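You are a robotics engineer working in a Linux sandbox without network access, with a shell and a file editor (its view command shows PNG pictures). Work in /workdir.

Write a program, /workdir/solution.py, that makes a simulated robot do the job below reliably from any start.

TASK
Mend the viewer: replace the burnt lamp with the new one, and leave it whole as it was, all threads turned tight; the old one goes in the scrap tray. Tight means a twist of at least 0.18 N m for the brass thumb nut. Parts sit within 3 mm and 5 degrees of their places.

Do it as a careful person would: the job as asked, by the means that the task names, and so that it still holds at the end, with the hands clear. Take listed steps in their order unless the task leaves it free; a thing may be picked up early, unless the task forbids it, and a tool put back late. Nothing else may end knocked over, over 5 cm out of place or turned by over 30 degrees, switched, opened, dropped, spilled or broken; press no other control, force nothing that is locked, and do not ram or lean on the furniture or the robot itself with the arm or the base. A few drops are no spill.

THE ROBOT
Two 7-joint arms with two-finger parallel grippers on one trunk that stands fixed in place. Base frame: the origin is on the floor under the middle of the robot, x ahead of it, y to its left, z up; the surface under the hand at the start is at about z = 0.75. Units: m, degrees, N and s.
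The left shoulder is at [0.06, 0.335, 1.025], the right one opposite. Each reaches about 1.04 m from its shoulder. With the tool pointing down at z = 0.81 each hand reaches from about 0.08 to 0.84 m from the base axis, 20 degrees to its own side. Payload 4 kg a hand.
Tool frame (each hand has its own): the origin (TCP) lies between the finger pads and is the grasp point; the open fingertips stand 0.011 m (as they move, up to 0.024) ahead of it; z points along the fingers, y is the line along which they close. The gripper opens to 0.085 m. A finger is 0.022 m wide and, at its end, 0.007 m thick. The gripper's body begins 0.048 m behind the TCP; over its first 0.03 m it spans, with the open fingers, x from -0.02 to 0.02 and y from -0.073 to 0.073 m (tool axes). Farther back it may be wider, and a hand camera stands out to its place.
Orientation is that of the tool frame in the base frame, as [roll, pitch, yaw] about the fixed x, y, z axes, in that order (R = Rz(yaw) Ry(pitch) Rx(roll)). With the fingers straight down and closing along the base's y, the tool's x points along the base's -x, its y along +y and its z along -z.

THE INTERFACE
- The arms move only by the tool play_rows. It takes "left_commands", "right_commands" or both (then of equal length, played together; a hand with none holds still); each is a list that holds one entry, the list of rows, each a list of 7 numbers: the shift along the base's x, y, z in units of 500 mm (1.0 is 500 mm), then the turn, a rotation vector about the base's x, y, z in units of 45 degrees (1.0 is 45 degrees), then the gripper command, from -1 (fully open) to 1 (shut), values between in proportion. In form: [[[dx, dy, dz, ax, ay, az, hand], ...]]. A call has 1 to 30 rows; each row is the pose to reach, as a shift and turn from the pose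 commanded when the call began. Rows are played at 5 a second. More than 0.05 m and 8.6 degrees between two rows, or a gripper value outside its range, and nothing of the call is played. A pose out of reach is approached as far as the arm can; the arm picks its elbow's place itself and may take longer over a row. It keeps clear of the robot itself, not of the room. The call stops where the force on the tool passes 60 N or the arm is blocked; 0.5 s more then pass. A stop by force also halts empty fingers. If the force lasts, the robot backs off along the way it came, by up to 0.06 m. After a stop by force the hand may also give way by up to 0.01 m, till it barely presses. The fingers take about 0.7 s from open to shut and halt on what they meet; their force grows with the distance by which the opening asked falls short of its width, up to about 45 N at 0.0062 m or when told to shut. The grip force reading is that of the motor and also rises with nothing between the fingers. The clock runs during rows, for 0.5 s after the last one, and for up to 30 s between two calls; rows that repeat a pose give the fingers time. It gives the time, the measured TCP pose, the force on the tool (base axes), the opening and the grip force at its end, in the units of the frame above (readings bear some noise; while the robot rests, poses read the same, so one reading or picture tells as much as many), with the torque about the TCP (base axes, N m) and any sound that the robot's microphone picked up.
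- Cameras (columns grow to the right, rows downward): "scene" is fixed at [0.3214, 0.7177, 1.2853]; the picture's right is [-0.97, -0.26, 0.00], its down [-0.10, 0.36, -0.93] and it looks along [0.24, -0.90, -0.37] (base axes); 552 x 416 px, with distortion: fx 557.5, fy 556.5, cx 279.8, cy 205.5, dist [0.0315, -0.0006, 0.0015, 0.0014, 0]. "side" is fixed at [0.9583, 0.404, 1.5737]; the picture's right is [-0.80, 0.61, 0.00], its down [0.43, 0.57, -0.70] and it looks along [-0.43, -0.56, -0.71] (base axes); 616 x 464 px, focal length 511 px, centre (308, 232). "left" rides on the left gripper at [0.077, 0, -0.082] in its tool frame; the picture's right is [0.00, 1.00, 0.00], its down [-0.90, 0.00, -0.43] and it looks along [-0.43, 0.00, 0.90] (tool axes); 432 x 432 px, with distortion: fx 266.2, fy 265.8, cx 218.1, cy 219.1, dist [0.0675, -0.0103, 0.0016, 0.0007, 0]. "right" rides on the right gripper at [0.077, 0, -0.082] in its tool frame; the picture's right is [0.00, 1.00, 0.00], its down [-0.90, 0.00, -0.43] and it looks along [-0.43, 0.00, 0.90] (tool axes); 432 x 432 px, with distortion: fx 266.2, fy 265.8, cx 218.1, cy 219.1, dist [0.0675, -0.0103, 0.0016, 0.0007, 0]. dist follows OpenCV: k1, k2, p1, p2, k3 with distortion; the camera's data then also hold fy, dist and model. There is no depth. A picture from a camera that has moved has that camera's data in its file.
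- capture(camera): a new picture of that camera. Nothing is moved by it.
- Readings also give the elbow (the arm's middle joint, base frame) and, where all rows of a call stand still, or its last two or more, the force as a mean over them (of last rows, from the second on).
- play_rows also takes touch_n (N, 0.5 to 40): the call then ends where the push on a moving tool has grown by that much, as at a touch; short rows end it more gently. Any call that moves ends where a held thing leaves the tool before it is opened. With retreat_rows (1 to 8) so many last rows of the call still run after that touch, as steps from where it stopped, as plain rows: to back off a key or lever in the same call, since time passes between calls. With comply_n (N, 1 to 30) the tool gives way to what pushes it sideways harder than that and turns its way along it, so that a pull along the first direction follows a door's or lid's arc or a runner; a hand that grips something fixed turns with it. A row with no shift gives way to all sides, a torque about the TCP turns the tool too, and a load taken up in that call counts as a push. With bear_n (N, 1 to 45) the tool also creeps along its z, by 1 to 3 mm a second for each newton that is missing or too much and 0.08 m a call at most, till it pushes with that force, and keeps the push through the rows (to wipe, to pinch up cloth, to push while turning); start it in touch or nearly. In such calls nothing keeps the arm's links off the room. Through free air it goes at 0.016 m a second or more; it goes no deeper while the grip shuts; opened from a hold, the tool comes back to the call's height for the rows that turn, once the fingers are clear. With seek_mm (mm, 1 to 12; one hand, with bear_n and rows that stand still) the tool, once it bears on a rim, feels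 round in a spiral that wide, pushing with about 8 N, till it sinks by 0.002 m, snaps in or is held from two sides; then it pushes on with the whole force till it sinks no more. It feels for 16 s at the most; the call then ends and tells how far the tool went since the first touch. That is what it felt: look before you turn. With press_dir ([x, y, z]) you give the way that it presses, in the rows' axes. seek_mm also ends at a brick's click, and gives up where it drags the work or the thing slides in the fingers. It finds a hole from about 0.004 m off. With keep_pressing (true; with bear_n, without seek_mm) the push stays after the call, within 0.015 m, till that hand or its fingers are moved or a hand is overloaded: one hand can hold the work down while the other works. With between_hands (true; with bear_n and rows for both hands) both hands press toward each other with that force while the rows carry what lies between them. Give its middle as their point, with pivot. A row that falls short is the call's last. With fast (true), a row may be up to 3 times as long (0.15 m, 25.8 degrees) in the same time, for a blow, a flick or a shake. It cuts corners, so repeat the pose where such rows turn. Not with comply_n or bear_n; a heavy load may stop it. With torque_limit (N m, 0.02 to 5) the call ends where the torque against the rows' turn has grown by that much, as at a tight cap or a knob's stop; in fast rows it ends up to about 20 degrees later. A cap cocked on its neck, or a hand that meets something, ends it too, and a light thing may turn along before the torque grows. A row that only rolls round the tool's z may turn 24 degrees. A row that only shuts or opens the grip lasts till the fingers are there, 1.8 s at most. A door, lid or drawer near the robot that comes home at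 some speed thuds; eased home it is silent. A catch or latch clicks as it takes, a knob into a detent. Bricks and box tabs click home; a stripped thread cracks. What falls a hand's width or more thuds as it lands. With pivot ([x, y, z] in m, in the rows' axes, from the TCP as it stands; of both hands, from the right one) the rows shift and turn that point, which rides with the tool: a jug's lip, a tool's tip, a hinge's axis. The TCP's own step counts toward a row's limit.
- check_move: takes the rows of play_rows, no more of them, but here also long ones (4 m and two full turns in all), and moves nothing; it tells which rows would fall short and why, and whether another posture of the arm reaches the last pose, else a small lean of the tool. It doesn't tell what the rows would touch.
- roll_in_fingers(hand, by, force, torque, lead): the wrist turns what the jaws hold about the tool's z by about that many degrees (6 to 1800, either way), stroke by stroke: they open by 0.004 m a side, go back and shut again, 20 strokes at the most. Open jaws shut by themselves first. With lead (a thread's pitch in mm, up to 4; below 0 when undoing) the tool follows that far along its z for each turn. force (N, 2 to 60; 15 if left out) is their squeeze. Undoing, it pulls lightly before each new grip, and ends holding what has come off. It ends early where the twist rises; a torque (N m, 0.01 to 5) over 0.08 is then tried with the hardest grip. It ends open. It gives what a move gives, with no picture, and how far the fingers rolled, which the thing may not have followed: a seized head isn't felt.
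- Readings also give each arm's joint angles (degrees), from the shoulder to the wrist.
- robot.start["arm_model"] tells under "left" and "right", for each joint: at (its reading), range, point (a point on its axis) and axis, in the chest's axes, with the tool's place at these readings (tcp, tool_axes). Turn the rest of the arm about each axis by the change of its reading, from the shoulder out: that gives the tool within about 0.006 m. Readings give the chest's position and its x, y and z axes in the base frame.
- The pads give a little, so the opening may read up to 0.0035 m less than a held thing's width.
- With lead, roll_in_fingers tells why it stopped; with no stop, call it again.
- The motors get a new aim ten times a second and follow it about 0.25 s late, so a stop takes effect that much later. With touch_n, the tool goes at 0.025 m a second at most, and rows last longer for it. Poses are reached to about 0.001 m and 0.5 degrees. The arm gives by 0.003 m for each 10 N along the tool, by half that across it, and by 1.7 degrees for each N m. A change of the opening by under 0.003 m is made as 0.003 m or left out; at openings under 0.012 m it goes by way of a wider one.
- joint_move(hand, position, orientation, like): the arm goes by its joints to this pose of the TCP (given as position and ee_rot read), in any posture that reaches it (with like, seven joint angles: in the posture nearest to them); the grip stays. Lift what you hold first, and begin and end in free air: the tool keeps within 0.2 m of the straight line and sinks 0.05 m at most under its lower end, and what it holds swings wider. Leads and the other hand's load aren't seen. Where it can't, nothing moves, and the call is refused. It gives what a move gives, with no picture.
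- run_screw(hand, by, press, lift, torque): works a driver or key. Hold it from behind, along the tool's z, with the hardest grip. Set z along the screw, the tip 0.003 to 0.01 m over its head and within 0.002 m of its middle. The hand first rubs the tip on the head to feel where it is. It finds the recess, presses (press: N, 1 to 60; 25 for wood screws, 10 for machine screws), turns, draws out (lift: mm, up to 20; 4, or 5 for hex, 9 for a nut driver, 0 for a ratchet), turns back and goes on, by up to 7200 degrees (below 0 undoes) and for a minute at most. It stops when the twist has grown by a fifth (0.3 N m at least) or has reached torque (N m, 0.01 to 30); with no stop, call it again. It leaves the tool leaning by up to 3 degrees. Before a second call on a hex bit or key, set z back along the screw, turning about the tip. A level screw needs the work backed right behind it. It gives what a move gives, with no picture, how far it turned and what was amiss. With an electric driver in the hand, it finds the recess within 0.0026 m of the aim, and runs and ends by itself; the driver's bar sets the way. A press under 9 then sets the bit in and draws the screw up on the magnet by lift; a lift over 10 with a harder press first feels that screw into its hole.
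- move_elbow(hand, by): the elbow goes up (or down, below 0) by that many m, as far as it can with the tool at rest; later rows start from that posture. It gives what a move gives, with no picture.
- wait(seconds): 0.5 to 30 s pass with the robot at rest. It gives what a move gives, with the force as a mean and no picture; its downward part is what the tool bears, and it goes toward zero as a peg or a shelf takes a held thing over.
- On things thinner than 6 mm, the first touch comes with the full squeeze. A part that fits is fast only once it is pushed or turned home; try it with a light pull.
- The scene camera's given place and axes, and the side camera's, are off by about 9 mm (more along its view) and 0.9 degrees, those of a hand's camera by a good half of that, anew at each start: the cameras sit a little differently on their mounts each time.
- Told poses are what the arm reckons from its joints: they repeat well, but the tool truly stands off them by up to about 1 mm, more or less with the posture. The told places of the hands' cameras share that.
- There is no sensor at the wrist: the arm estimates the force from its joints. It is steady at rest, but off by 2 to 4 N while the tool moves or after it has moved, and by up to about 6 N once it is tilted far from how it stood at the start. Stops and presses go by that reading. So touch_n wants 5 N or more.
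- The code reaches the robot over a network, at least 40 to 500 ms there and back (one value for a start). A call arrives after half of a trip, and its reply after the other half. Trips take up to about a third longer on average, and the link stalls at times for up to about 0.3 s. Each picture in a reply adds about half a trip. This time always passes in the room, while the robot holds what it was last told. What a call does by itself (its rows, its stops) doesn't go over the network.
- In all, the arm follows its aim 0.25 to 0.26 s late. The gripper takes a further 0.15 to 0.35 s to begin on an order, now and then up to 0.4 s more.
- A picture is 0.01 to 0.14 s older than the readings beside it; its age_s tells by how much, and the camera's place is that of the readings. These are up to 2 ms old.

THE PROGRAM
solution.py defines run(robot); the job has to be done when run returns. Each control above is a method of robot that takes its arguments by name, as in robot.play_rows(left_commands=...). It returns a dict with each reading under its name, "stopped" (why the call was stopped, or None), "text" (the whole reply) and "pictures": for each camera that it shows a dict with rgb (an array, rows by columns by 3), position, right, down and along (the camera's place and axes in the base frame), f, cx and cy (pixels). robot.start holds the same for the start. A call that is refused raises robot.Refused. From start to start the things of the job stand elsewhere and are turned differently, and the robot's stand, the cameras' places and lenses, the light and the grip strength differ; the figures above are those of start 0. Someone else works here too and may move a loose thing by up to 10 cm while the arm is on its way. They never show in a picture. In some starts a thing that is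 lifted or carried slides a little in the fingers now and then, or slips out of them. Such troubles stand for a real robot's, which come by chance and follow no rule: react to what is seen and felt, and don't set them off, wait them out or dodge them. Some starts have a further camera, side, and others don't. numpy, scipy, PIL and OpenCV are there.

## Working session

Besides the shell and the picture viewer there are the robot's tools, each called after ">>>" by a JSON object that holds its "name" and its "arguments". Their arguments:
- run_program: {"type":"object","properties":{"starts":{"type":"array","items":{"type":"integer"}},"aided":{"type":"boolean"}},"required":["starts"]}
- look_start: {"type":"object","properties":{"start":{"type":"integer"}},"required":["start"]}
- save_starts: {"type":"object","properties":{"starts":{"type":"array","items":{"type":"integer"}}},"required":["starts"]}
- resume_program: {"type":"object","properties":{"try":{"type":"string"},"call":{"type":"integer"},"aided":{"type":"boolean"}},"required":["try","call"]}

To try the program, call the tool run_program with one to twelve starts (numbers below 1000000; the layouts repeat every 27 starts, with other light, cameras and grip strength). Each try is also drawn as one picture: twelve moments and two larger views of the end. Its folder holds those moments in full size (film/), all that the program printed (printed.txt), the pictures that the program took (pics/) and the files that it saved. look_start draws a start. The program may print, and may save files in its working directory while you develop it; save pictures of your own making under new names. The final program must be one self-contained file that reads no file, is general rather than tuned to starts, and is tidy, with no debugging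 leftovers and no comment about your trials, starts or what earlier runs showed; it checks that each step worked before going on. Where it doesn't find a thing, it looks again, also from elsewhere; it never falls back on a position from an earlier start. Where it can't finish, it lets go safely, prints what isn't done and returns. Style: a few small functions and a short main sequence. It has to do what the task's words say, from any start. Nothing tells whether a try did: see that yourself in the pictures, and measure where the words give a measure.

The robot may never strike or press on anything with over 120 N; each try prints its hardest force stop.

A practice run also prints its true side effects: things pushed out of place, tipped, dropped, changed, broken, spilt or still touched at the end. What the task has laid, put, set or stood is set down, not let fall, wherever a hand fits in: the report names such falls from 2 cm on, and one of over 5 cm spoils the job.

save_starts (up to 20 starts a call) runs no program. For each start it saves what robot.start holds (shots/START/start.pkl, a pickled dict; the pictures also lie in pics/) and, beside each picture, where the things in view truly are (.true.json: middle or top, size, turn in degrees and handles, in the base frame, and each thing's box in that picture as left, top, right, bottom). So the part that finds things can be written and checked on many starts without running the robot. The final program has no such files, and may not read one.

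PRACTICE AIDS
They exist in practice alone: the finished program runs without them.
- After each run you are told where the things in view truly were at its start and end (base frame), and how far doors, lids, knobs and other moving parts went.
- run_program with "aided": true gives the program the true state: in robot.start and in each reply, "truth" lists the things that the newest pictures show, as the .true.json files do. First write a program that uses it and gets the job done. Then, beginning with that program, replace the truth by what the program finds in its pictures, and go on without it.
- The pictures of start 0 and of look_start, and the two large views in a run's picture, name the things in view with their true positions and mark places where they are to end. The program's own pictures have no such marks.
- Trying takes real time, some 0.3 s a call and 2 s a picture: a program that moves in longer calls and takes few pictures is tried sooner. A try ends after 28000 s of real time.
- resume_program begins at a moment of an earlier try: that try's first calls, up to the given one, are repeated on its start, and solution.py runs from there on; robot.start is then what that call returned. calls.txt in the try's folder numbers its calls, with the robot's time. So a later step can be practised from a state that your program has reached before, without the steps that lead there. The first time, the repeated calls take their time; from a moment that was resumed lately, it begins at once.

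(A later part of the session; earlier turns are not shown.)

```bash
cd /workdir && wc -l src/*.py && cat src/f_job.py
```

```text
  285 src/a_base.py
  179 src/b_vision.py
  151 src/c_arm.py
  189 src/d_bench.py
  210 src/e_plan.py
  445 src/f_job.py
   40 src/z_dev.py
 1499 total


# ---------------------------------------------------------------- the work

NUDGES = 0.001 * np.array([(0, 0, 0), (0, 0, 0), (1, 0, 0), (-1, 0, 0), (0, 1, 0), (0, -1, 0)])
TWIST = 0.24      # N m; a nut that resists this is tight
STILL = 0.0025    # one picture can't tell a smaller shift of the viewer from none


class Job:
    def __init__(self, robot):
        self.robot, self.arm, self.bench = robot, Arm(robot), Bench()
        self.held, self.grip, self.imprint = None, None, None

    def hold(self, part, grip=None):
        self.held, self.grip = part, grip
        self.arm.least_gap = grip.width - 0.008 if part else 0.0
        self.arm.steer_by(grip.tip if part else self.arm.tip)

    def travel(self, point, yaw, lean):
        """Go to the point, or as close above it as is safe, over whatever stands between."""
        arm, opening = self.arm, 0.0 if self.held else OPEN
        body = hand_hull(self.grip.width if self.held else OPEN)
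        if self.held:
            body = np.vstack([body, self.held.body(self.grip.pose(self.held))])
        heights = grown(self.bench.heights(self.held), 0.0175)
        path = [(arm.state(), arm.aim)] + arm.leg(arm.state(), 0.02 if self.held else 0.03, point=point, yaw=yaw, lean=lean, opening=opening)
        lacks = [0.022 - headroom(carry(pose, body), heights) for _, pose in path]
        levels = np.array([state['point'][2] for state, _ in path])
        safe = ndimage.maximum_filter1d(levels + lacks, 3)
        levels = np.maximum(levels, np.minimum(np.maximum.accumulate(safe), np.maximum.accumulate(safe[::-1])[::-1]))
        legs = [{**state, 'point': at(state['point'], level)} for (state, _), level in zip(path, levels)]
        if levels[0] > arm.point[2] + 0.003:
            arm.go(point=legs[0]['point'], step=0.012 if self.held else 0.025)
        arm.move(*legs[1:])

    # ------------------------------------------------------------ looking

    def picture(self):
        shot = self.robot.capture(camera='left')['pictures']['left']
        if self.held:
            self.held.pose = self.arm.pose @ self.grip.pose(self.held)
        return Picture(shot, self.arm.pose, self.arm.gap, self.bench.mount)

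    def look(self, point, yaw, lean):
        """A picture from this point; a long part in the hand is held aside so that it hides less."""
        if self.held and not self.held.round:
            point = min((point + spin(yaw).apply((0.03, y, 0)) for y in (-0.085, 0.085)), key=lambda spot: apart(spot, SHOULDER))
        self.travel(point, yaw, lean)
        return self.picture()

    def overview(self, *places):
        """Pictures from high above these places."""
        points = sorted((at(place, 1.08) for place in places), key=lambda point: point[1], reverse=bool(self.arm.point[1] > 0))
        return [self.look(point, heading(point - SHOULDER) / 2 + 180, 12.0) for point in points]

    def strip(self, x):
        return self.overview(*((x, y) for y in (0.22, 0.0, -0.22)))

    def views(self, point, distance, stands):
        """Pictures with the fingers pointing at the point, from these yaws and leans."""
        stands = sorted(stands, reverse=bool(self.arm.yaw > np.mean(stands, axis=0)[0]))
        stands = [(point - tool_turn(yaw, lean).apply(distance * UP), yaw, lean) for yaw, lean in stands]
        free = [stand for stand in stands if not crowds_right_hand(tool_pose(*stand, self.arm.tip)[0])]
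        return [self.look(*stand) for stand in free or stands]

    def confirm(self, picture, thing):
        """Fit a thing to a picture of where it should be. It counts as lost if it isn't there."""
        bench = self.bench
        group, others = bench.scene(thing)
        lead, pose, culprit = group[0], group[0].pose, group[0]
        score = refine([picture], group, others, LEVEL, spans=(4, 3, 2) if lead is bench.base else (8, 5, 3, 2))
        if score > SURE and thing.seated:
            score, culprit = agreement([picture], [thing], bench.things(thing)), thing
        note_fit('confirm', thing, score, thing.pose if thing is not lead else pose); note('shift %.1f' % (1e3 * lead.shift(pose))) if lead is bench.base and lead.shift(pose) > 0.0012 else 0  #D
        if score < SURE or lead is bench.base and lead.shift(pose) < STILL:
            bench.put(lead, pose)
        if score < SURE:
            culprit.lost, culprit.seated = True, False
            raise Failed(f'the {culprit.name} is not where it should be')

    def look_closely(self, thing):
        """Look at a guess from three sides and settle how the thing lies. Gives how well it fits."""
        bench, body = self.bench, thing.body()
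        point = body.mean(axis=0)
        middle = heading(point - SHOULDER) + 180 + 25 * np.sin(2 * len(self.arm.snags))
        pictures = self.views(point, 0.1 + thing.kind.size, [(middle - 75, -12), (middle, 12), (middle + 75, -12)])
        places = [place for place in bench.patches(pictures, thing) if apart(place, point) < 0.04 + thing.kind.size]
        score, pose = bench.guesses(pictures, thing, [at(thing.waist(), body[:, 2].min()), *places[:2]])[0]
        bench.put(thing, pose)
        if thing.seat is not None:
            score = bench.try_leaning(pictures, thing, score)
            thing.tumbled |= thing.tilt() > 15
            if thing.tumbled:
                bench.right_way_up(pictures, thing)
            score = max(score, bench.try_seat(pictures, thing, score))
        note_fit('close', thing, score, pose)  #D
        return score

    def sightings(self, thing, last, pictures):
        """Likely poses of a thing: round its last place first, then all over the bench."""
        bench = self.bench
        for x in (None, 0.54, 0.42, 0.64):
            pictures = self.strip(x) if x else pictures or self.overview(last[:3, 3])
            guesses = bench.guesses(pictures, thing, bench.patches(pictures, thing))
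            if not x and thing.seat is not None and last is not None and apart(last[:3, 3], bench.seat_of(thing)[:3, 3]) < 0.01:
                guesses.insert(0, (1, bench.seat_of(thing)))
            note('search', thing.name, x, [(round(float(score), 2), pose[:3, 3].round(3).tolist()) for score, pose in guesses])  #D
            yield from (pose for score, pose in guesses[:3] if score > 0.15)
            bench.put(thing, last)

    def search(self, thing, pictures=None):
        """Find a thing anew. A doubtful fit is taken only if no good one turns up."""
        bench, last = self.bench, thing.pose
        best, thing.lost, thing.seated = (SURE, last, False), True, False
        try:
            for pose in self.sightings(thing, last, pictures):
                bench.put(thing, pose)
                try:
                    best = max(best, (self.look_closely(thing), thing.pose, thing.seated), key=lambda fit: fit[0])
                except Failed:
                    self.arm.go_home()
                thing.seated = False
                if best[0] > GOOD:
                    break
        finally:
            bench.put(thing, last)
        score, pose, thing.seated = best
        if score == SURE:
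            raise Hopeless(f'the {thing.name} is not to be found')
        end_for_end = last is not None and not thing.round and not thing.seated and pose[:3, 0] @ last[:3, 0] < 0
        bench.put(thing, pose @ frame(rot=spin(180 * end_for_end)))
        thing.lost = False

    def survey(self):
        """Find the viewer, true up the camera on it, then find the tray, the new lamp and the free mat."""
        bench, far = self.bench, []
        for x in (0.54, 0.62, 0.46):
            far += self.strip(x)
            for score, pose in bench.guesses(far[-3:], bench.base, bench.patches(far[-3:], bench.base))[:1]:
                bench.put(bench.base, pose)
                point = bench.base.place
                yaws = np.clip(yaws_at(point, heading(pose[:3, 0]) + np.arange(45, 360, 90)), *yaws_at(point)[[0, -1]])
                close = self.views(point, 0.225, [(yaw, 0.0) for yaw in yaws])
                score = bench.calibrate(close, far)
                note_fit('calibrated', bench.base, score, pose); note(bench.mount)  #D
                if score > 0.45:
                    bench.note_free(close + far)
                    self.search(bench.tray, far)
                    self.search(bench.new_lamp, far)
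                    return bench.note_free([])
                bench.mount[:] = np.eye(4)
        raise Hopeless('the viewer is not to be found')

    def check_hold(self, picture):
        """Allow for a slide of the held part in the fingers. Gives how far it has moved since the last look."""
        part, before = self.held, self.held.pose
        self.hold(part, self.imprint.grip_in(picture))
        part.pose = self.arm.pose @ self.grip.pose(part)
        note_fit('held', part, 0, before)  #D
        return part.shift(before)

    # ------------------------------------------------------------ threads

    def swing(self, nut):
        """The yaws between which the hand can turn the nut and stay true to its axis."""
        middle, lean = heading(nut.place - SHOULDER) + 180, nut_lean(nut, nut.pose)
        half = max([30] + [half for half in range(30, 136, 5)
                           if tool_pose(nut.waist(), middle + half, lean, grip_on(nut, 0, lean).tip)[1] < 3.2])
        return middle - half, middle + half

    def regrip(self, nut, yaw):
        """Let go of the nut, wind the hand to this yaw and grip it again."""
        arm, lean = self.arm, nut_lean(nut, nut.pose)
        grip = grip_on(nut, yaw, lean)
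        self.hold(None)
        arm.go(opening=grip.width + SLACK)
        arm.steer_by(grip.tip)
        arm.move({'point': nut.waist() + (0.015 if lean else 0.003) * UP, 'lean': lean},
                 {'yaw': yaw, 'turn': 8 if lean else 23}, {}, {'point': nut.waist(), 'step': 0.008})
        self.close_on(nut, grip)

    def turn(self, nut, yaw, pace, **options):
        """Turn the held nut to this yaw, following its thread. False if the turn was stopped."""
        arm, start = self.arm, self.arm.yaw

        def height(end):
            return np.clip(nut.seat[2, 3] + (end - start) / 360 * PITCH, NUT_DOWN, NUT_UP)

        point = arm.point + (height(yaw) - nut.seat[2, 3]) * UP
        done = arm.play([{'point': point, 'yaw': yaw, 'turn': min(pace, 6) if arm.lean else pace}], **options)
        nut.seat[2, 3] = height(arm.yaw)
        self.bench.put(self.bench.base, self.bench.base.pose)
        return done

    def pulls_free(self):
        start, height = self.arm.point, self.arm.height()
        for lift, least in ((0.004, 0.0008), (0.009, 0.006)):
            self.arm.go(point=start + lift * UP)
            if self.arm.height() < height + least:
                self.arm.go(point=start)
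                return False
        return True

    def unscrew(self, nut):
        low, high = self.swing(nut)
        for _ in range(int(3600 / (high - low))):
            self.turn(nut, high, 23)
            if nut.seat[2, 3] > NUT_UP - 0.0008 and self.pulls_free():
                nut.seat[2, 3] = NUT_UP
                return
            self.regrip(nut, low)
        raise Failed('the nut does not come off')

    def run_down(self, nut):
        """Turn the nut down as far as it came up and no farther, or it would pull the bridge askew."""
        low, high = self.swing(nut)
        for stroke in range(int(3600 / (high - low))):
            self.turn(nut, max(low, self.arm.yaw - (nut.seat[2, 3] - NUT_DOWN) / PITCH * 360), 23 if stroke else 8)
            if nut.seat[2, 3] < NUT_DOWN + 0.0001:
                return
            self.regrip(nut, high)
        raise Failed('the nut does not run down')

    def tighten(self, nut):
        """Turn slowly till the nut has resisted three times running, then on till the pads slip round it."""
        (low, high), resisted = self.swing(nut), 0
        for _ in range(int(1500 / (high - low)) + 7):
            self.regrip(nut, high)
            resisted = 0 if self.turn(nut, low, 6, torque_limit=TWIST) else resisted + 1
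            note('tighten', resisted, round(high - self.arm.yaw))  #D
            if resisted >= 3 and self.arm.yaw > high - 30:
                for _ in range(2):
                    self.regrip(nut, high)
                    self.turn(nut, high - 60, 6)
                nut.tight = True
                return
        raise Failed('the nut does not tighten')

    # ------------------------------------------------------------ handling

    def close_on(self, part, grip):
        self.arm.go(opening=0.0)
        if abs(self.arm.gap - grip.width + 0.0005) > (0.004 if part.tilt() < 6 else 0.006):
            part.lost, part.seated = True, False
            raise Failed(f'the fingers missed the {part.name}')
        self.hold(part, grip)

    def taking(self, part, goal):
        way = Planner(self.bench, part, self.arm).taking(goal)
        if not way:
            raise Failed(f'there is no room to take the {part.name}')
        self.arm.steer_by(way[3].tip)
        return way[1:]

    def grasp(self, part, goal):
        arm, (yaw, lean, _) = self.arm, self.taking(part, goal)
        self.confirm(self.look(part.waist() + 0.06 * UP, yaw, lean), part)
        yaw, lean, grip = self.taking(part, goal)
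        if abs(yaw - arm.yaw) > 10 or abs(lean - arm.lean) > 5:
            self.travel(part.waist() + 0.06 * UP, yaw, lean)
        arm.go(point=at(part.waist(), arm.point[2]), yaw=yaw, lean=lean, opening=grip.width + SLACK)
        if not arm.lower(part.waist()):
            part.lost = not part.seated
            raise Failed(f'the fingers met something on the way to the {part.name}')
        self.close_on(part, grip)

    def shove(self, part, start, end, yaw, lean):
        """Push a part toward the open mat with shut fingers."""
        arm, part.lost = self.arm, True
        arm.steer_by(FINGERTIP)
        self.travel(start, yaw, lean)
        arm.go(opening=0.0)
        if arm.lower(start):
            arm.play([{'point': end, 'step': 0.005}], touch_n=8)
        arm.snags.append(arm.target)
        arm.go(point=arm.point + 0.2 * (start - arm.point))
        arm.go(point=at(arm.point, part.body()[:, 2].max() + 0.03))

    def lift_off(self, part):
        if part.name == 'nut' and part.seated:
            self.unscrew(part)
        part.seated = part.tight = part.buried = False
        self.imprint = Imprint(self.picture(), part, self.grip, self.bench.scene(part)[1])

    def descend(self, point, within=0.002):
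        """Bring the held part's waist over this point and down to it, with the part level."""
        arm = self.arm
        arm.go(point=at(point, max(point[2], arm.point[2])), lean=self.grip.lean)
        if arm.point[2] > point[2] + 0.001 and not arm.lower(point, within=within):
            raise Failed(f'the {self.held.name} met something on its way down')

    def slips_in(self, part, point):
        """Lower the held part till its waist is at this point. True if it went all the way."""
        arm = self.arm
        if part.name == 'nut':
            arm.lower(point - 0.002 * UP, 0.0015)
            return arm.height() < point[2] + 0.003
        if not arm.lower(point + (part.mouth() - 0.005) * UP, 0.0015, 7) or self.check_hold(self.picture()) > 0.003:
            return False
        arm.lower(point)
        self.check_hold(self.picture())
        return part.waist()[2] < point[2] + 0.003 and part.tilt() < 6

    def insert(self, part):
        """Put the held part onto its post or ring, feeling for the way in."""
        bench, arm, point = self.bench, self.arm, part.waist(self.bench.seat_of(part))
        self.descend(point + (part.mouth() + 0.01) * UP)
        for nudge in NUDGES:
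            self.check_hold(self.picture())
            self.descend(point + nudge + (part.mouth() + 0.004) * UP)
            if self.slips_in(part, point + nudge):
                part.seated = True
                return bench.put(bench.base, bench.base.pose)
            note('nudge', part.name)  #D
            arm.go(point=at(arm.point, point[2] + part.mouth() + 0.01), step=0.01)
        bench.base.lost = True
        raise Failed(f'the {part.name} does not go into its place')

    def set_down(self, part, pose, support):
        arm, place = self.arm, part.waist(pose)
        self.check_hold(self.picture())
        self.descend(part.waist(Planner(self.bench, part, arm).resting(self.grip, place, arm.yaw, support)), within=0.012)
        part.pose = arm.pose @ self.grip.pose(part)
        part.pose = part.resting(part.waist(), squared(part.rot), support)

    def landing(self, part, goal):
        way = Planner(self.bench, part, self.arm).landing(self.grip, goal)
        if not way:
            raise Failed(f'there is no room to set down the {part.name}')
        return way[1:]

    def place(self, goal):
        part, bench = self.held, self.bench
        if goal != ASIDE:
            pose, yaw = self.landing(part, goal)
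            picture = self.look(part.waist(pose) + (part.mouth() + 0.03) * UP, yaw, self.grip.lean)
            self.check_hold(picture)
            self.confirm(picture, bench.base if goal == SEAT else bench.tray)
        pose, yaw = self.landing(part, goal)
        self.travel(part.waist(pose), yaw, self.grip.lean)
        if goal == SEAT:
            self.insert(part)
            if part.name == 'nut':
                self.run_down(part)
        else:
            self.set_down(part, pose, TABLE + TRAY_FLOOR * (goal == TRAY))

    def release(self, part):
        self.let_go()
        self.confirm(self.look(part.waist() + 0.06 * UP, self.arm.yaw, self.arm.lean), part)

    def let_go(self):
        self.hold(None)
        self.arm.go(opening=min(OPEN, max(self.arm.gap + SLACK, self.arm.opening)))

    def sort_out(self):
        """Untwist the arm, find what is not known and set aside what a mishap has left in the hand."""
        part = self.held
        if part and (part.seated or self.arm.gap < self.arm.least_gap):
            part.pose = self.arm.pose @ self.grip.pose(part)
            part.lost, part.seated, part.tumbled = True, False, True
            self.hold(None)
        if not self.held and not self.arm.opening:
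            self.let_go()
        if not self.held and self.arm.cramped:
            self.arm.go_home()
        if self.bench.new_lamp.pose is None:
            self.survey()
        for thing in self.bench.things():
            if thing.lost:
                self.search(thing)
        if self.held:
            self.place(ASIDE)
            self.release(part)

    def get_at(self, part):
        """Make a part that can't be gripped accessible: push it into the open, or take off what is over it."""
        bench, way = self.bench, not part.seated and cheapest(Planner(self.bench, part, self.arm).shoves())
        covers = [other for other in bench.stack if other.seated and not part.seated and apart(part.place, bench.base.place) < 0.15]
        note('shove', part.name, way, len(covers))  #D
        if way and (len(self.arm.snags) < 6 or not covers):
            self.shove(part, *way[1:])
        elif covers:
            part.buried = True
            self.advance(covers[-1], ASIDE)
            part.lost = True
        else:
            part.lost, part.seated = True, False
            raise Failed(f'there is no room to take the {part.name}')

    def advance(self, part, goal):
        """Take a part one stage toward its goal. One that lies over is first stood up on the mat."""
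        planner, lay_over = Planner(self.bench, part, self.arm), part.tilt() > 45
        goal = next((goal for goal in (goal, ASIDE) if planner.taking(goal)), None)
        note('==', part.name, goal)  #D
        if not goal:
            return self.get_at(part)
        self.grasp(part, goal)
        if goal == TIGHT:
            self.tighten(part)
        else:
            self.lift_off(part)
            self.place(goal)
        self.release(part)
        part.lost = lay_over and goal == ASIDE

    def mend(self):
        """Work through the steps, starting over when something slips, jams or has been moved."""
        tries = Counter()
        while steps := self.bench.steps_left():
            part, goal = step = steps[0]
            if not tries[step]:
                self.arm.snags.clear()
            tries[step] += 1
            if tries[step] > 20:
                raise Hopeless(f'the {part.name} could not be set {goal}')
            try:
                self.sort_out()
                if self.bench.steps_left()[:1] == [step]:
                    self.advance(part, goal)
            except Failed as mishap:
                print(f'Starting over: {mishap}.')
                note('!! mishap', mishap)  #D
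                self.arm.snags.append(self.arm.target)

    def withdraw(self):
        """Set down what the hand still holds and take the hand up and away."""
        for step in (lambda: self.held and not self.held.seated and self.place(ASIDE), self.let_go,
                     lambda: self.travel(at(self.arm.point, max(1.06, self.arm.point[2])), self.arm.yaw, 0.0)):
            try:
                step()
            except (Failed, self.robot.Refused) as mishap:
                print(f'While withdrawing: {mishap}.')


def run(robot):
    job = Job(robot)
    try:
        park_right_arm(robot)
        job.mend()
    except (Hopeless, robot.Refused) as why:
        note(traceback.format_exc())  #D
        print(f'Stopped, because {why}. Not done:', ', '.join(f'{part.name} {goal}' for part, goal in job.bench.steps_left()))
    job.withdraw()
```

```bash
cd /workdir && cat src/a_base.py src/c_arm.py; cat build.py ed.py drop.py lg.sh
```

```text
"""Mend the viewer: take it apart, swap the lamp, build it up again and tighten the nuts.

The left arm does the work. Its hand camera finds the parts by fitting their known shapes to the
pictures, and a height map of the bench decides how the hand may stand and travel.
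"""
from collections import Counter, namedtuple
from contextlib import suppress
from functools import cache, cached_property
from itertools import product

import cv2
import numpy as np
from scipy import ndimage
from scipy.optimize import least_squares
from scipy.spatial.transform import Rotation as Rot

TABLE = 0.75
UP = np.array([0.0, 0.0, 1.0])
SHOULDER = np.array([0.06, 0.335, 1.025])
WRIST = np.array([0.0, 0.0, -0.3095])      # in the tool frame
PAD = np.array([0.0, 0.0, 0.012])          # where the pads bear, in the tool frame
RIGHT_HAND = np.array([0.24, -0.3, 1.2])   # where the other hand waits
HOME = {'position': [0.45, 0.2, 1.12], 'orientation': [180, 0, 0], 'like': [15, 12, -5, 80, 0, 88, -5]}
UPPER_ARM, FOREARM = 0.421, 0.314
REACH, BEND = 0.724, 107                   # from the shoulder to the wrist, and of the wrist, at the most
OPEN = 0.085
POST_X, POST_TOP, RING_TOP = 0.07, 0.141, 0.028    # in the viewer's frame
NUT_DOWN, NUT_UP, PITCH = 0.132, 0.139, 0.00125    # a nut's height when tight and at the thread's end
TRAY_FLOOR = 0.003
ASIDE, TRAY, SEAT, TIGHT = 'aside', 'into the tray', 'into its place', 'tight'


class Failed(Exception):
    """A step did not work, but may be tried again."""


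class Hopeless(Exception):
    """The job can't be finished."""


# ---------------------------------------------------------------- geometry

def frame(position=(0, 0, 0), rot=Rot.identity()):
    pose = np.eye(4)
    pose[:3, :3], pose[:3, 3] = rot.as_matrix(), position
    return pose


def twist(six):
    return frame(six[:3], Rot.from_rotvec(six[3:]))


def carry(pose, points):
    return np.asarray(points) @ pose[:3, :3].T + pose[:3, 3]


def spin(yaw):
    return Rot.from_euler('z', yaw, degrees=True)


def at(point, z):
    return np.array([point[0], point[1], z])


def heading(vector):
    return np.degrees(np.arctan2(vector[1], vector[0]))


def apart(a, b):
    return np.linalg.norm(np.asarray(a)[..., :2] - np.asarray(b)[:2], axis=-1)


def squared(rot):
    """The nearest turn that leaves one of a thing's own axes upright."""
    up = rot.inv().apply(UP)
    axis = np.sign(up) * (abs(up) == abs(up).max())
    return Rot.from_rotvec(np.cross(rot.apply(axis), UP)) * rot


def around(angles):
    return np.column_stack([np.cos(angles), np.sin(angles), 0 * angles])


class Solid:
    """An upright box (half sizes a, b) or cylinder (radius a) in a thing's own frame."""

    def __init__(self, colour, low, high, a, b=None, x=0.0, y=0.0, holes=(), wall=None):
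        self.colour, self.wall = colour, wall or colour
        self.low, self.high, self.a, self.b, self.holes = low, high, a, b, holes
        self.middle = np.array([x, y, 0.0])
        if b:
            self.corners = np.array([[a, b, 0], [-a, b, 0], [-a, -b, 0], [a, -b, 0]])
        else:
            self.corners = a * around(np.arange(20) * np.pi / 10)
        self.sides = np.roll(self.corners, -1, axis=0) - self.corners
        normals = np.cross(self.sides, UP) / np.linalg.norm(self.sides, axis=1)[:, None]
        self.normals = np.vstack([normals, UP, -UP])
        self.offsets = np.r_[np.sum(normals * (self.corners + self.middle), axis=1), high, -low]

    def holds(self, points):
        return np.all(points @ self.normals.T < self.offsets, axis=1)

    def hides(self, points, eye):
        """Which points the solid hides from the eye."""
        outside = points @ self.normals.T - self.offsets + 0.0003
        rate = (eye - points) @ self.normals.T
        crossing = -outside / np.where(abs(rate) < 1e-12, 1e-12, rate)
        enter = np.max(np.where(rate < 0, crossing, 0), axis=1)
        return enter < np.min(np.where(rate < 0, 1, crossing), axis=1)

    def rim(self, count):
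        """Points round the outline, with its direction there."""
        if self.b:
            shares = (np.arange(count) + 0.5) / count
            points = self.corners[:, None] + shares[:, None] * self.sides[:, None]
            return points.reshape(-1, 3) + self.middle, np.repeat(self.sides, count, axis=0)
        ring = around(np.arange(3 * count) * 2 * np.pi / (3 * count))
        return self.a * ring + self.middle, np.cross(UP, ring)

    def edges(self, eye):
        """Points and directions of the edges and outlines that the eye may see."""
        points, along = self.rim(10)
        long = np.linalg.norm(along, axis=1) > 0.01
        lines = [(points[long] + z * UP, along[long]) for z in (self.low, self.high)]
        ring = around(np.arange(24) * np.pi / 12)
        for x, radius, z in self.holes:
            lines.append((radius * ring + self.middle + (x, 0, z), np.cross(UP, ring)))
        feet = self.corners
        if not self.b:
            grazing = np.arccos(min(1, self.a / apart(eye, self.middle)))
            feet = self.a * around(np.radians(heading(eye - self.middle)) + np.array([-grazing, grazing]))
        for z in np.arange(self.low + 0.002, self.high, max(0.004, (self.high - self.low) / 10)):
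            lines.append((feet + self.middle + z * UP, feet * 0 + UP))
        return [np.vstack(part) for part in zip(*lines)]

    def faces(self, lying):
        """Points on the faces, with the colour that each should show. Metal ends mirror the mat when they lie."""
        outline = self.rim(5)[0]
        inner = np.vstack([self.middle + share * (outline - self.middle) for share in (0.65, 0.85)])
        for x, radius, _ in self.holes:
            inner = inner[np.linalg.norm(inner - self.middle - (x, 0, 0), axis=1) > radius + 0.001]
        levels = np.linspace(self.low, self.high, 4)[1:3]
        return [(None if lying and self.wall != self.colour else self.colour, np.vstack([inner + self.low * UP, inner + self.high * UP])),
                (self.wall, np.vstack([outline + z * UP for z in levels]))]


def bored(radius, *levels, xs=(0.0,)):
    return [(x, radius, z) for x in xs for z in levels]


# colour and size: the patch that a thing makes in a picture. tips: how far over it may lie.
# waist, width and room: where a part is gripped, how wide it is there, and how far under that the fingers may go.
Kind = namedtuple('Kind', 'solids colour size tips waist width room', defaults=(0, 0, 0))
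ENDS = (-POST_X, POST_X)
PATTERNED_END = {'new lamp': 1, 'diffuser': -1}    # the diodes are on top, the opening is underneath
KINDS = {
    'base': Kind([Solid('teal', 0, 0.022, 0.095, 0.045),
                  Solid('black', 0.022, RING_TOP, 0.022, holes=bored(0.016, RING_TOP)),
                  *(Solid(None, 0.022, POST_TOP, 0.004, x=x) for x in ENDS)], 'teal', 0.08, [0]),
    'tray': Kind([Solid('blue', 0, TRAY_FLOOR, 0.046, 0.036),
                  *(Solid(None, 0.037, 0.038, 0.056, 0.0002, y=y) for y in (-0.0575, 0.0575)),
                  *(Solid(None, 0.037, 0.038, 0.0002, 0.046, x=x) for x in (-0.0675, 0.0675))], 'blue', 0.05, [0]),
    'new lamp': Kind([Solid('pale', 0, 0.026, 0.015, wall='other')], 'other', 0.014, [0, 90], 0.015, 0.03, 0.006),
    'burnt lamp': Kind([Solid('other', 0, 0.026, 0.015)], 'other', 0.014, [0, 90], 0.015, 0.03, 0.006),
    'diffuser': Kind([Solid('pale', 0, 0.036, 0.027, holes=bored(0.023, 0))],
                     'pale', 0.024, [0, 90], 0.021, 0.054, 0.009),
    'plate': Kind([Solid('pale', 0, 0.012, 0.085, 0.025, holes=bored(0.016, 0, 0.012) + bored(0.005, 0, 0.012, xs=ENDS))],
                  'pale', 0.045, [0], 0.007, 0.05, 0.004),
    'sleeve': Kind([Solid('black', 0, 0.05, 0.01, holes=bored(0.005, 0, 0.05))],
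                   'black', 0.014, [0, 90], 0.032, 0.02, 0.01),
    'bridge': Kind([Solid('teal', 0, 0.012, 0.085, 0.018, holes=bored(0.005, 0, 0.012, xs=ENDS)),
                    Solid('black', 0.012, 0.028, 0.014), Solid('black', 0.028, 0.062, 0.017, 0.017)],
                   'black', 0.02, [0, 90], 0.046, 0.034, 0.012),
    'nut': Kind([Solid(None, 0, 0.005, 0.009, holes=bored(0.004, 0)),
                 Solid('brass', 0.005, 0.015, 0.015, holes=bored(0.004, 0.015), wall='other')],
                'brass', 0.013, [0, 90, 180], 0.01, 0.03, 0.007),
}


def fingertip(gap):
    """How far the fingertips stand ahead of the TCP."""
    return np.sqrt(0.057 ** 2 - (gap / 2 - 0.005) ** 2) - 0.033


def fingers(gap):
    tip, wide = fingertip(gap), 0.05 + 0.27 * gap
    solids = [Solid(None, -0.08, -0.048, 0.02, 0.04)]
    for side in (-1, 1):
        for low, high, a, inner, outer in ((tip - 0.04, tip, 0.011, gap / 2, gap / 2 + 0.008),
                                           (-0.05, tip - 0.026, 0.014, gap / 2 + 0.002, gap / 2 + 0.024),
                                           (-0.08, -0.03, 0.02, gap / 2 + 0.004, wide)):
            solids.append(Solid(None, low, high, a, (outer - inner) / 2, y=side * (outer + inner) / 2))
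    return solids


HOUSING = [Solid(None, -0.12, -0.076, 0.02, 0.025, x=0.082), Solid(None, -0.12, -0.076, 0.015, 0.022, x=-0.042),
           Solid(None, -0.3, -0.08, 0.045), Solid(None, -0.12, -0.09, 0.02, 0.025, x=0.045)]


def hull(solids):
    """Points on the solids, close enough together to test them against the height map."""
    points = []
    for solid in solids:
        outline = solid.rim(2 + int(max(solid.a, solid.b or 0) / 0.005))[0]
        outline = np.vstack([outline, solid.corners + solid.middle, (outline + solid.middle) / 2])
        points += [outline + z * UP for z in np.linspace(solid.low, solid.high, 2 + int((solid.high - solid.low) / 0.03))]
    return np.vstack(points)


class Thing:
    """Something on the bench. A part also knows its seat in the viewer's frame."""

    def __init__(self, name, seat=None, solids=None, pose=None):
        self.name, self.kind, self.pose = name, KINDS.get(name), pose
        self.solids = solids or self.kind.solids
        self.round, self.length = not self.solids[0].b, self.solids[-1].high
        self.seat = None if seat is None else frame(seat)
        self.seated = seat is not None
        self.tight = self.lost = self.tumbled = self.buried = False

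    @cached_property
    def hull(self):
        return hull(self.solids)

    @property
    def place(self):
        return self.pose[:3, 3]

    @property
    def rot(self):
        return Rot.from_matrix(self.pose[:3, :3])

    def waist(self, pose=None):
        return carry(self.pose if pose is None else pose, self.kind.waist * UP)

    def body(self, pose=None):
        return carry(self.pose if pose is None else pose, self.hull)

    def shift(self, pose):
        """How far any of its points lies from where it would in this pose."""
        return np.linalg.norm(self.body() - self.body(pose), axis=1).max()

    def mouth(self):
        """How far above its seat the part first meets its post or ring."""
        return (RING_TOP if self.round and not self.seat[0, 3] else POST_TOP) - self.seat[2, 3]

    def tilt(self):
        return np.degrees(np.arccos(np.clip(self.pose[2, 2], -1, 1)))

    def lying(self):
        return 45 < self.tilt() < 135

    def resting(self, place, rot, support=TABLE):
        """Its pose when it lies on a level support, turned like this, with its waist over the place."""
        return frame(at(place - rot.apply(self.kind.waist * UP), support - rot.apply(self.hull)[:, 2].min()), rot)

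    def turns(self):
        """The ways in which it may lie on a level support."""
        return [Rot.from_euler('xz', [tip, yaw], degrees=True) for tip in self.kind.tips
                for yaw in (range(0, 360, 15) if tip == 90 else [0] if self.round else range(0, 180, 10))]

    def own(self, points):
        """The points in its own frame."""
        return carry(np.linalg.inv(self.pose), points)

    def hides(self, points, eye):
        points, eye = self.own(points), self.own(eye)
        return np.any([solid.hides(points, eye) for solid in self.solids], axis=0)

    def overlaps(self, others):
        """True if much of it would lie inside these things."""
        core = carry(self.pose, np.vstack([0.7 * solid.corners + solid.middle + z * UP for solid in self.solids
                                           for z in np.linspace(solid.low, solid.high, 5)[1:4]]))
        inside = [solid.holds(other.own(core)) for other in others for solid in other.solids]
        return bool(inside) and np.any(inside, axis=0).mean() > 0.4


class Tray(Thing):
    """Its flared walls hide what lies beside it."""
    MOUTH = Solid(None, 0.037, 0.038, 0.0675, 0.0575)

    def hides(self, points, eye):
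        points = self.own(points)
        outside = np.any(abs(points[:, :2]) > (0.048, 0.038) + 0.58 * points[:, 2:], axis=1)
        return outside & self.MOUTH.hides(points, self.own(eye))

# ---------------------------------------------------------------- moving

def tool_turn(yaw, lean):
    """Fingers down; a positive lean takes the wrist away from the camera's side."""
    return Rot.from_euler('yz', [180 + lean, yaw], degrees=True)


def wound(yaw, point):
    """The same yaw within the wrist's one turn, whose middle has the camera on the far side."""
    bearing = heading(point - SHOULDER)
    return bearing + (yaw - bearing) % 360


def off_middle(yaw, point):
    return abs(yaw - heading(point - SHOULDER) - 180)


def overreach(wrist, along):
    """About the tilt (rad) that the tool lacks, if the wrist is too far away or, with the elbow up, bent too far."""
    reach = wrist - SHOULDER
    length = np.linalg.norm(reach)
    droop = np.arccos(np.clip((length ** 2 + FOREARM ** 2 - UPPER_ARM ** 2) / (2 * length * FOREARM), -1, 1))
    return max((length - REACH) / 0.36, (np.arccos(reach @ along / length) - droop - np.radians(BEND)) / 3)


def tool_pose(point, yaw, lean, tip):
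    """The tool's pose that puts tip at the point, and its tilt toward the shoulder for lack of reach."""
    axis = np.cross(point - SHOULDER, UP)
    axis, turn, tilt = axis / np.linalg.norm(axis), tool_turn(yaw, lean), 0.0
    for _ in range(8):
        rot = Rot.from_rotvec(axis * tilt) * turn
        short = overreach(point + rot.apply(WRIST - tip), rot.apply(UP))
        if short < 3e-5:
            break
        tilt += short
    return frame(point - rot.apply(tip), rot), np.degrees(tilt)


def crowds_right_hand(pose):
    return apart(carry(pose, WRIST), RIGHT_HAND) < 0.16


def turn_between(a, b):
    return Rot.from_matrix(b[:3, :3] @ a[:3, :3].T).as_rotvec(degrees=True)


class Arm:
    """The left arm, steered by a point of the tool (tip), a yaw, a lean and an opening."""

    def __init__(self, robot):
        self.robot, self.tip, self.lean, self.opening = robot, PAD, 0.0, OPEN
        self.least_gap, self.target, self.snags, self.cramped = 0.0, np.eye(4), [], True
        self.read(robot.start)
        self.follow()

    def read(self, reply):
        self.pose = frame(reply['left_position'], Rot.from_euler('xyz', reply['left_ee_rot'], degrees=True))
        joints = np.array(reply['left_joint angles'])
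        self.gap, self.wrist = reply['left_finger_gap'], joints[6]
        self.cramped |= joints[5] < 0 or abs(joints[[0, 2]]).max() > 120 or 'out of reach' in reply.get('text', '')

    def follow(self):
        """Take the measured pose as the commanded one, as the robot does after a stop."""
        self.aim, self.point = self.pose, carry(self.pose, self.tip)
        about = heading(self.point - SHOULDER) - self.wrist
        self.yaw = about + (heading(self.pose[:3, 1]) - 90 - about) % 360

    def state(self):
        return {'point': self.point, 'yaw': self.yaw, 'lean': self.lean, 'opening': self.opening}

    def steer_by(self, tip):
        self.tip, self.point = tip, carry(self.aim, tip)

    def leg(self, start, step=0.035, turn=8.0, **goal):
        """Evenly spaced states from start to the goal, none farther apart than a row allows."""
        end = {**start, **goal}
        count = 1 + int(max(np.linalg.norm(end['point'] - start['point']) / step, abs(end['yaw'] - start['yaw']) / turn) - 1e-6)
        while True:
            states = [{key: start[key] + (end[key] - start[key]) * k / count for key in start} for k in range(count + 1)]
            poses = [tool_pose(state['point'], state['yaw'], state['lean'], self.tip)[0] for state in states]
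            if all(np.linalg.norm(turn_between(a, b)) < turn + 0.05 and np.linalg.norm((b - a)[:3, 3]) < 0.045
                   for a, b in zip(poses, poses[1:])):
                return [({**state, 'opening': end['opening']}, pose) for state, pose in zip(states[1:], poses[1:])]
            count += 1 + count // 10

    def play(self, legs, **options):
        """Play the legs one after the other. False if the robot stopped short."""
        state, path = self.state(), []
        if not np.allclose(self.aim, tool_pose(self.point, self.yaw, self.lean, self.tip)[0], atol=0.004):
            legs = [{}, *legs]
        for leg in legs:
            path += self.leg(state, **leg)
            state, self.target = path[-1]
        for first in range(0, len(path), 30):
            part, rows, turned = path[first:first + 30], [], np.zeros(3)
            for state, pose in part:
                short = turn_between(self.aim, pose)
                long = short * (1 - 360 / (np.linalg.norm(short) + 1e-9))
                turned = min(short, long, key=lambda way: np.linalg.norm(way - turned))
                grip = np.clip(1 - 2 * state['opening'] / OPEN, -1, 1)
                rows.append(np.r_[(pose - self.aim)[:3, 3] / 0.5, turned / 45, grip].tolist())
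            reply = self.robot.play_rows(left_commands=[rows], **options)
            self.read(reply)
            self.aim = pose
            self.point, self.yaw, self.lean, self.opening = state.values()
            note_move(self, reply, legs, options)  #D
            short = bool(reply['stopped']) or 'out of reach' in reply['text']
            if short:
                self.lean = min(part, key=lambda row: np.linalg.norm(row[1] - self.pose))[0]['lean']
                self.follow()
            if self.gap < self.least_gap:
                raise Failed('the part slipped out of the fingers')
            if short:
                return False
        return True

    def move(self, *legs):
        if not self.play(legs):
            raise Failed('the arm was stopped')

    def go(self, **goal):
        self.move(goal)

    def lower(self, point, step=0.005, touch=10, within=0.002):
        """Go down to the point, stopping at a touch. True if it got there, or nearly."""
        return self.play([{'point': point, 'step': step}], touch_n=touch) or self.height() < point[2] + within

    def go_home(self):
        """Rise and take an untwisted posture: a twisted arm can't turn the hand as planned."""
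        self.play([{'point': self.point + 0.05 * UP}, {'point': at(self.point, 1.1), 'lean': 0.0}])
        with suppress(self.robot.Refused):
            self.read(self.robot.joint_move(hand='left', **HOME))
        self.lean, self.cramped = 0.0, False
        self.follow()
        note('home', self.point, self.yaw)  #D

    def height(self):
        return carry(self.pose, self.tip)[2]


def park_right_arm(robot):
    """Draw the right arm back, with its elbow up so that it doesn't swing out to the side."""
    try:
        reading = robot.move_elbow(hand='right', by=0.1)
    except robot.Refused:
        reading = robot.start
    note('elbow', robot.start['right_elbow'], reading['right_elbow'], reading['text'][-200:] if reading is not robot.start else 'refused')  #D
    shift = (RIGHT_HAND - reading['right_position']) / 0.5
    shares = np.linspace(0, 1, 7 + int(np.linalg.norm(shift) / 0.08))[1:]
    robot.play_rows(right_commands=[[np.r_[shift * share, 0, 0, -0.9 * share, -1].tolist() for share in shares]])
import glob,sys,re
src=''.join(open(f).read() for f in sorted(glob.glob('/workdir/src/[a-y]_*.py')))
if 'final' in sys.argv:
    src=''.join(l for l in src.splitlines(True) if not l.rstrip().endswith('#D'))
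else:
    for a in sys.argv[1:]: src+=open(a).read()
    src+=open('/workdir/src/z_dev.py').read()
compile(src,'s','exec'); open('/workdir/solution.py','w').write(src); print(len(src.splitlines()),'lines')
A,B,C,D,E,F=['/workdir/src/'+x for x in ('a_base.py','b_vision.py','c_arm.py','d_bench.py','e_plan.py','f_job.py')]
def sub(f,a,b,n=1):
    s=open(f).read(); assert s.count(a)>=1,(f,a)
    if n: assert s.count(a)==n,(f,a,s.count(a))
    open(f,'w').write(s.replace(a,b))
def between(f,a,b,new):
    s=open(f).read(); i=s.index(a); j=s.index(b,i) if b else len(s)
    open(f,'w').write(s[:i]+new+s[j:])

# ---- development: injected drops
DROP={'rng':None,'seen':set(),'left':None,'held':None}
def inject(robot,name,kw):
    j=DEV.get('job')
    if name!='play_rows' or 'left_commands' not in kw or not j: return None
    if DROP['rng'] is None: DROP['rng']=np.random.default_rng(int(robot.start['pictures']['left']['rgb'].astype(int).sum())%100000)
    rng=DROP['rng']; part=j.held
    if part is None or part.seated: DROP['held']=None; return None
    if DROP['held'] is not part:
        DROP['held']=part; key=(id(part),j.bench.has_arrived(j.bench.burnt_lamp,TRAY))
        DROP['left']=rng.uniform(0.04,0.2) if key not in DROP['seen'] and rng.random()<CHANCE else None; DROP['seen'].add(key)
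    rows=kw['left_commands'][0]
    if DROP['left'] is None or len(kw)>1: return None
    way=np.cumsum(0.5*np.linalg.norm(np.diff(np.vstack([np.zeros(3),np.array(rows)[:,:3]]),axis=0),axis=1))
    if way[-1]<=DROP['left']: DROP['left']-=way[-1]; return None
    n=int(np.argmax(way>DROP['left']))+1; DROP['left']=None
    g=1-2*min(OPEN,j.arm.gap+0.006)/OPEN
    rows=(rows[:max(0,n-2)]+[r[:6]+[g] for r in rows[max(0,n-2):n+1]])[:28]
    r=robot.play_rows(left_commands=[rows+[rows[-1]]]); r=dict(robot.play_rows(left_commands=[[[0,0,0,0,0,0,1]]]))
    note('INJECT',part.name,r['left_position'],r['left_finger_gap']); r['stopped']='injected'
    return r
CHANCE=0.25
#!/bin/bash
# lg.sh folder [from-pattern]: compact log without moves
grep -v '^  m \|^plan\|^ *\[\|^  pic' runs/$1/log.txt | cut -c1-${W:-170} | sed 's/  */ /g'
```

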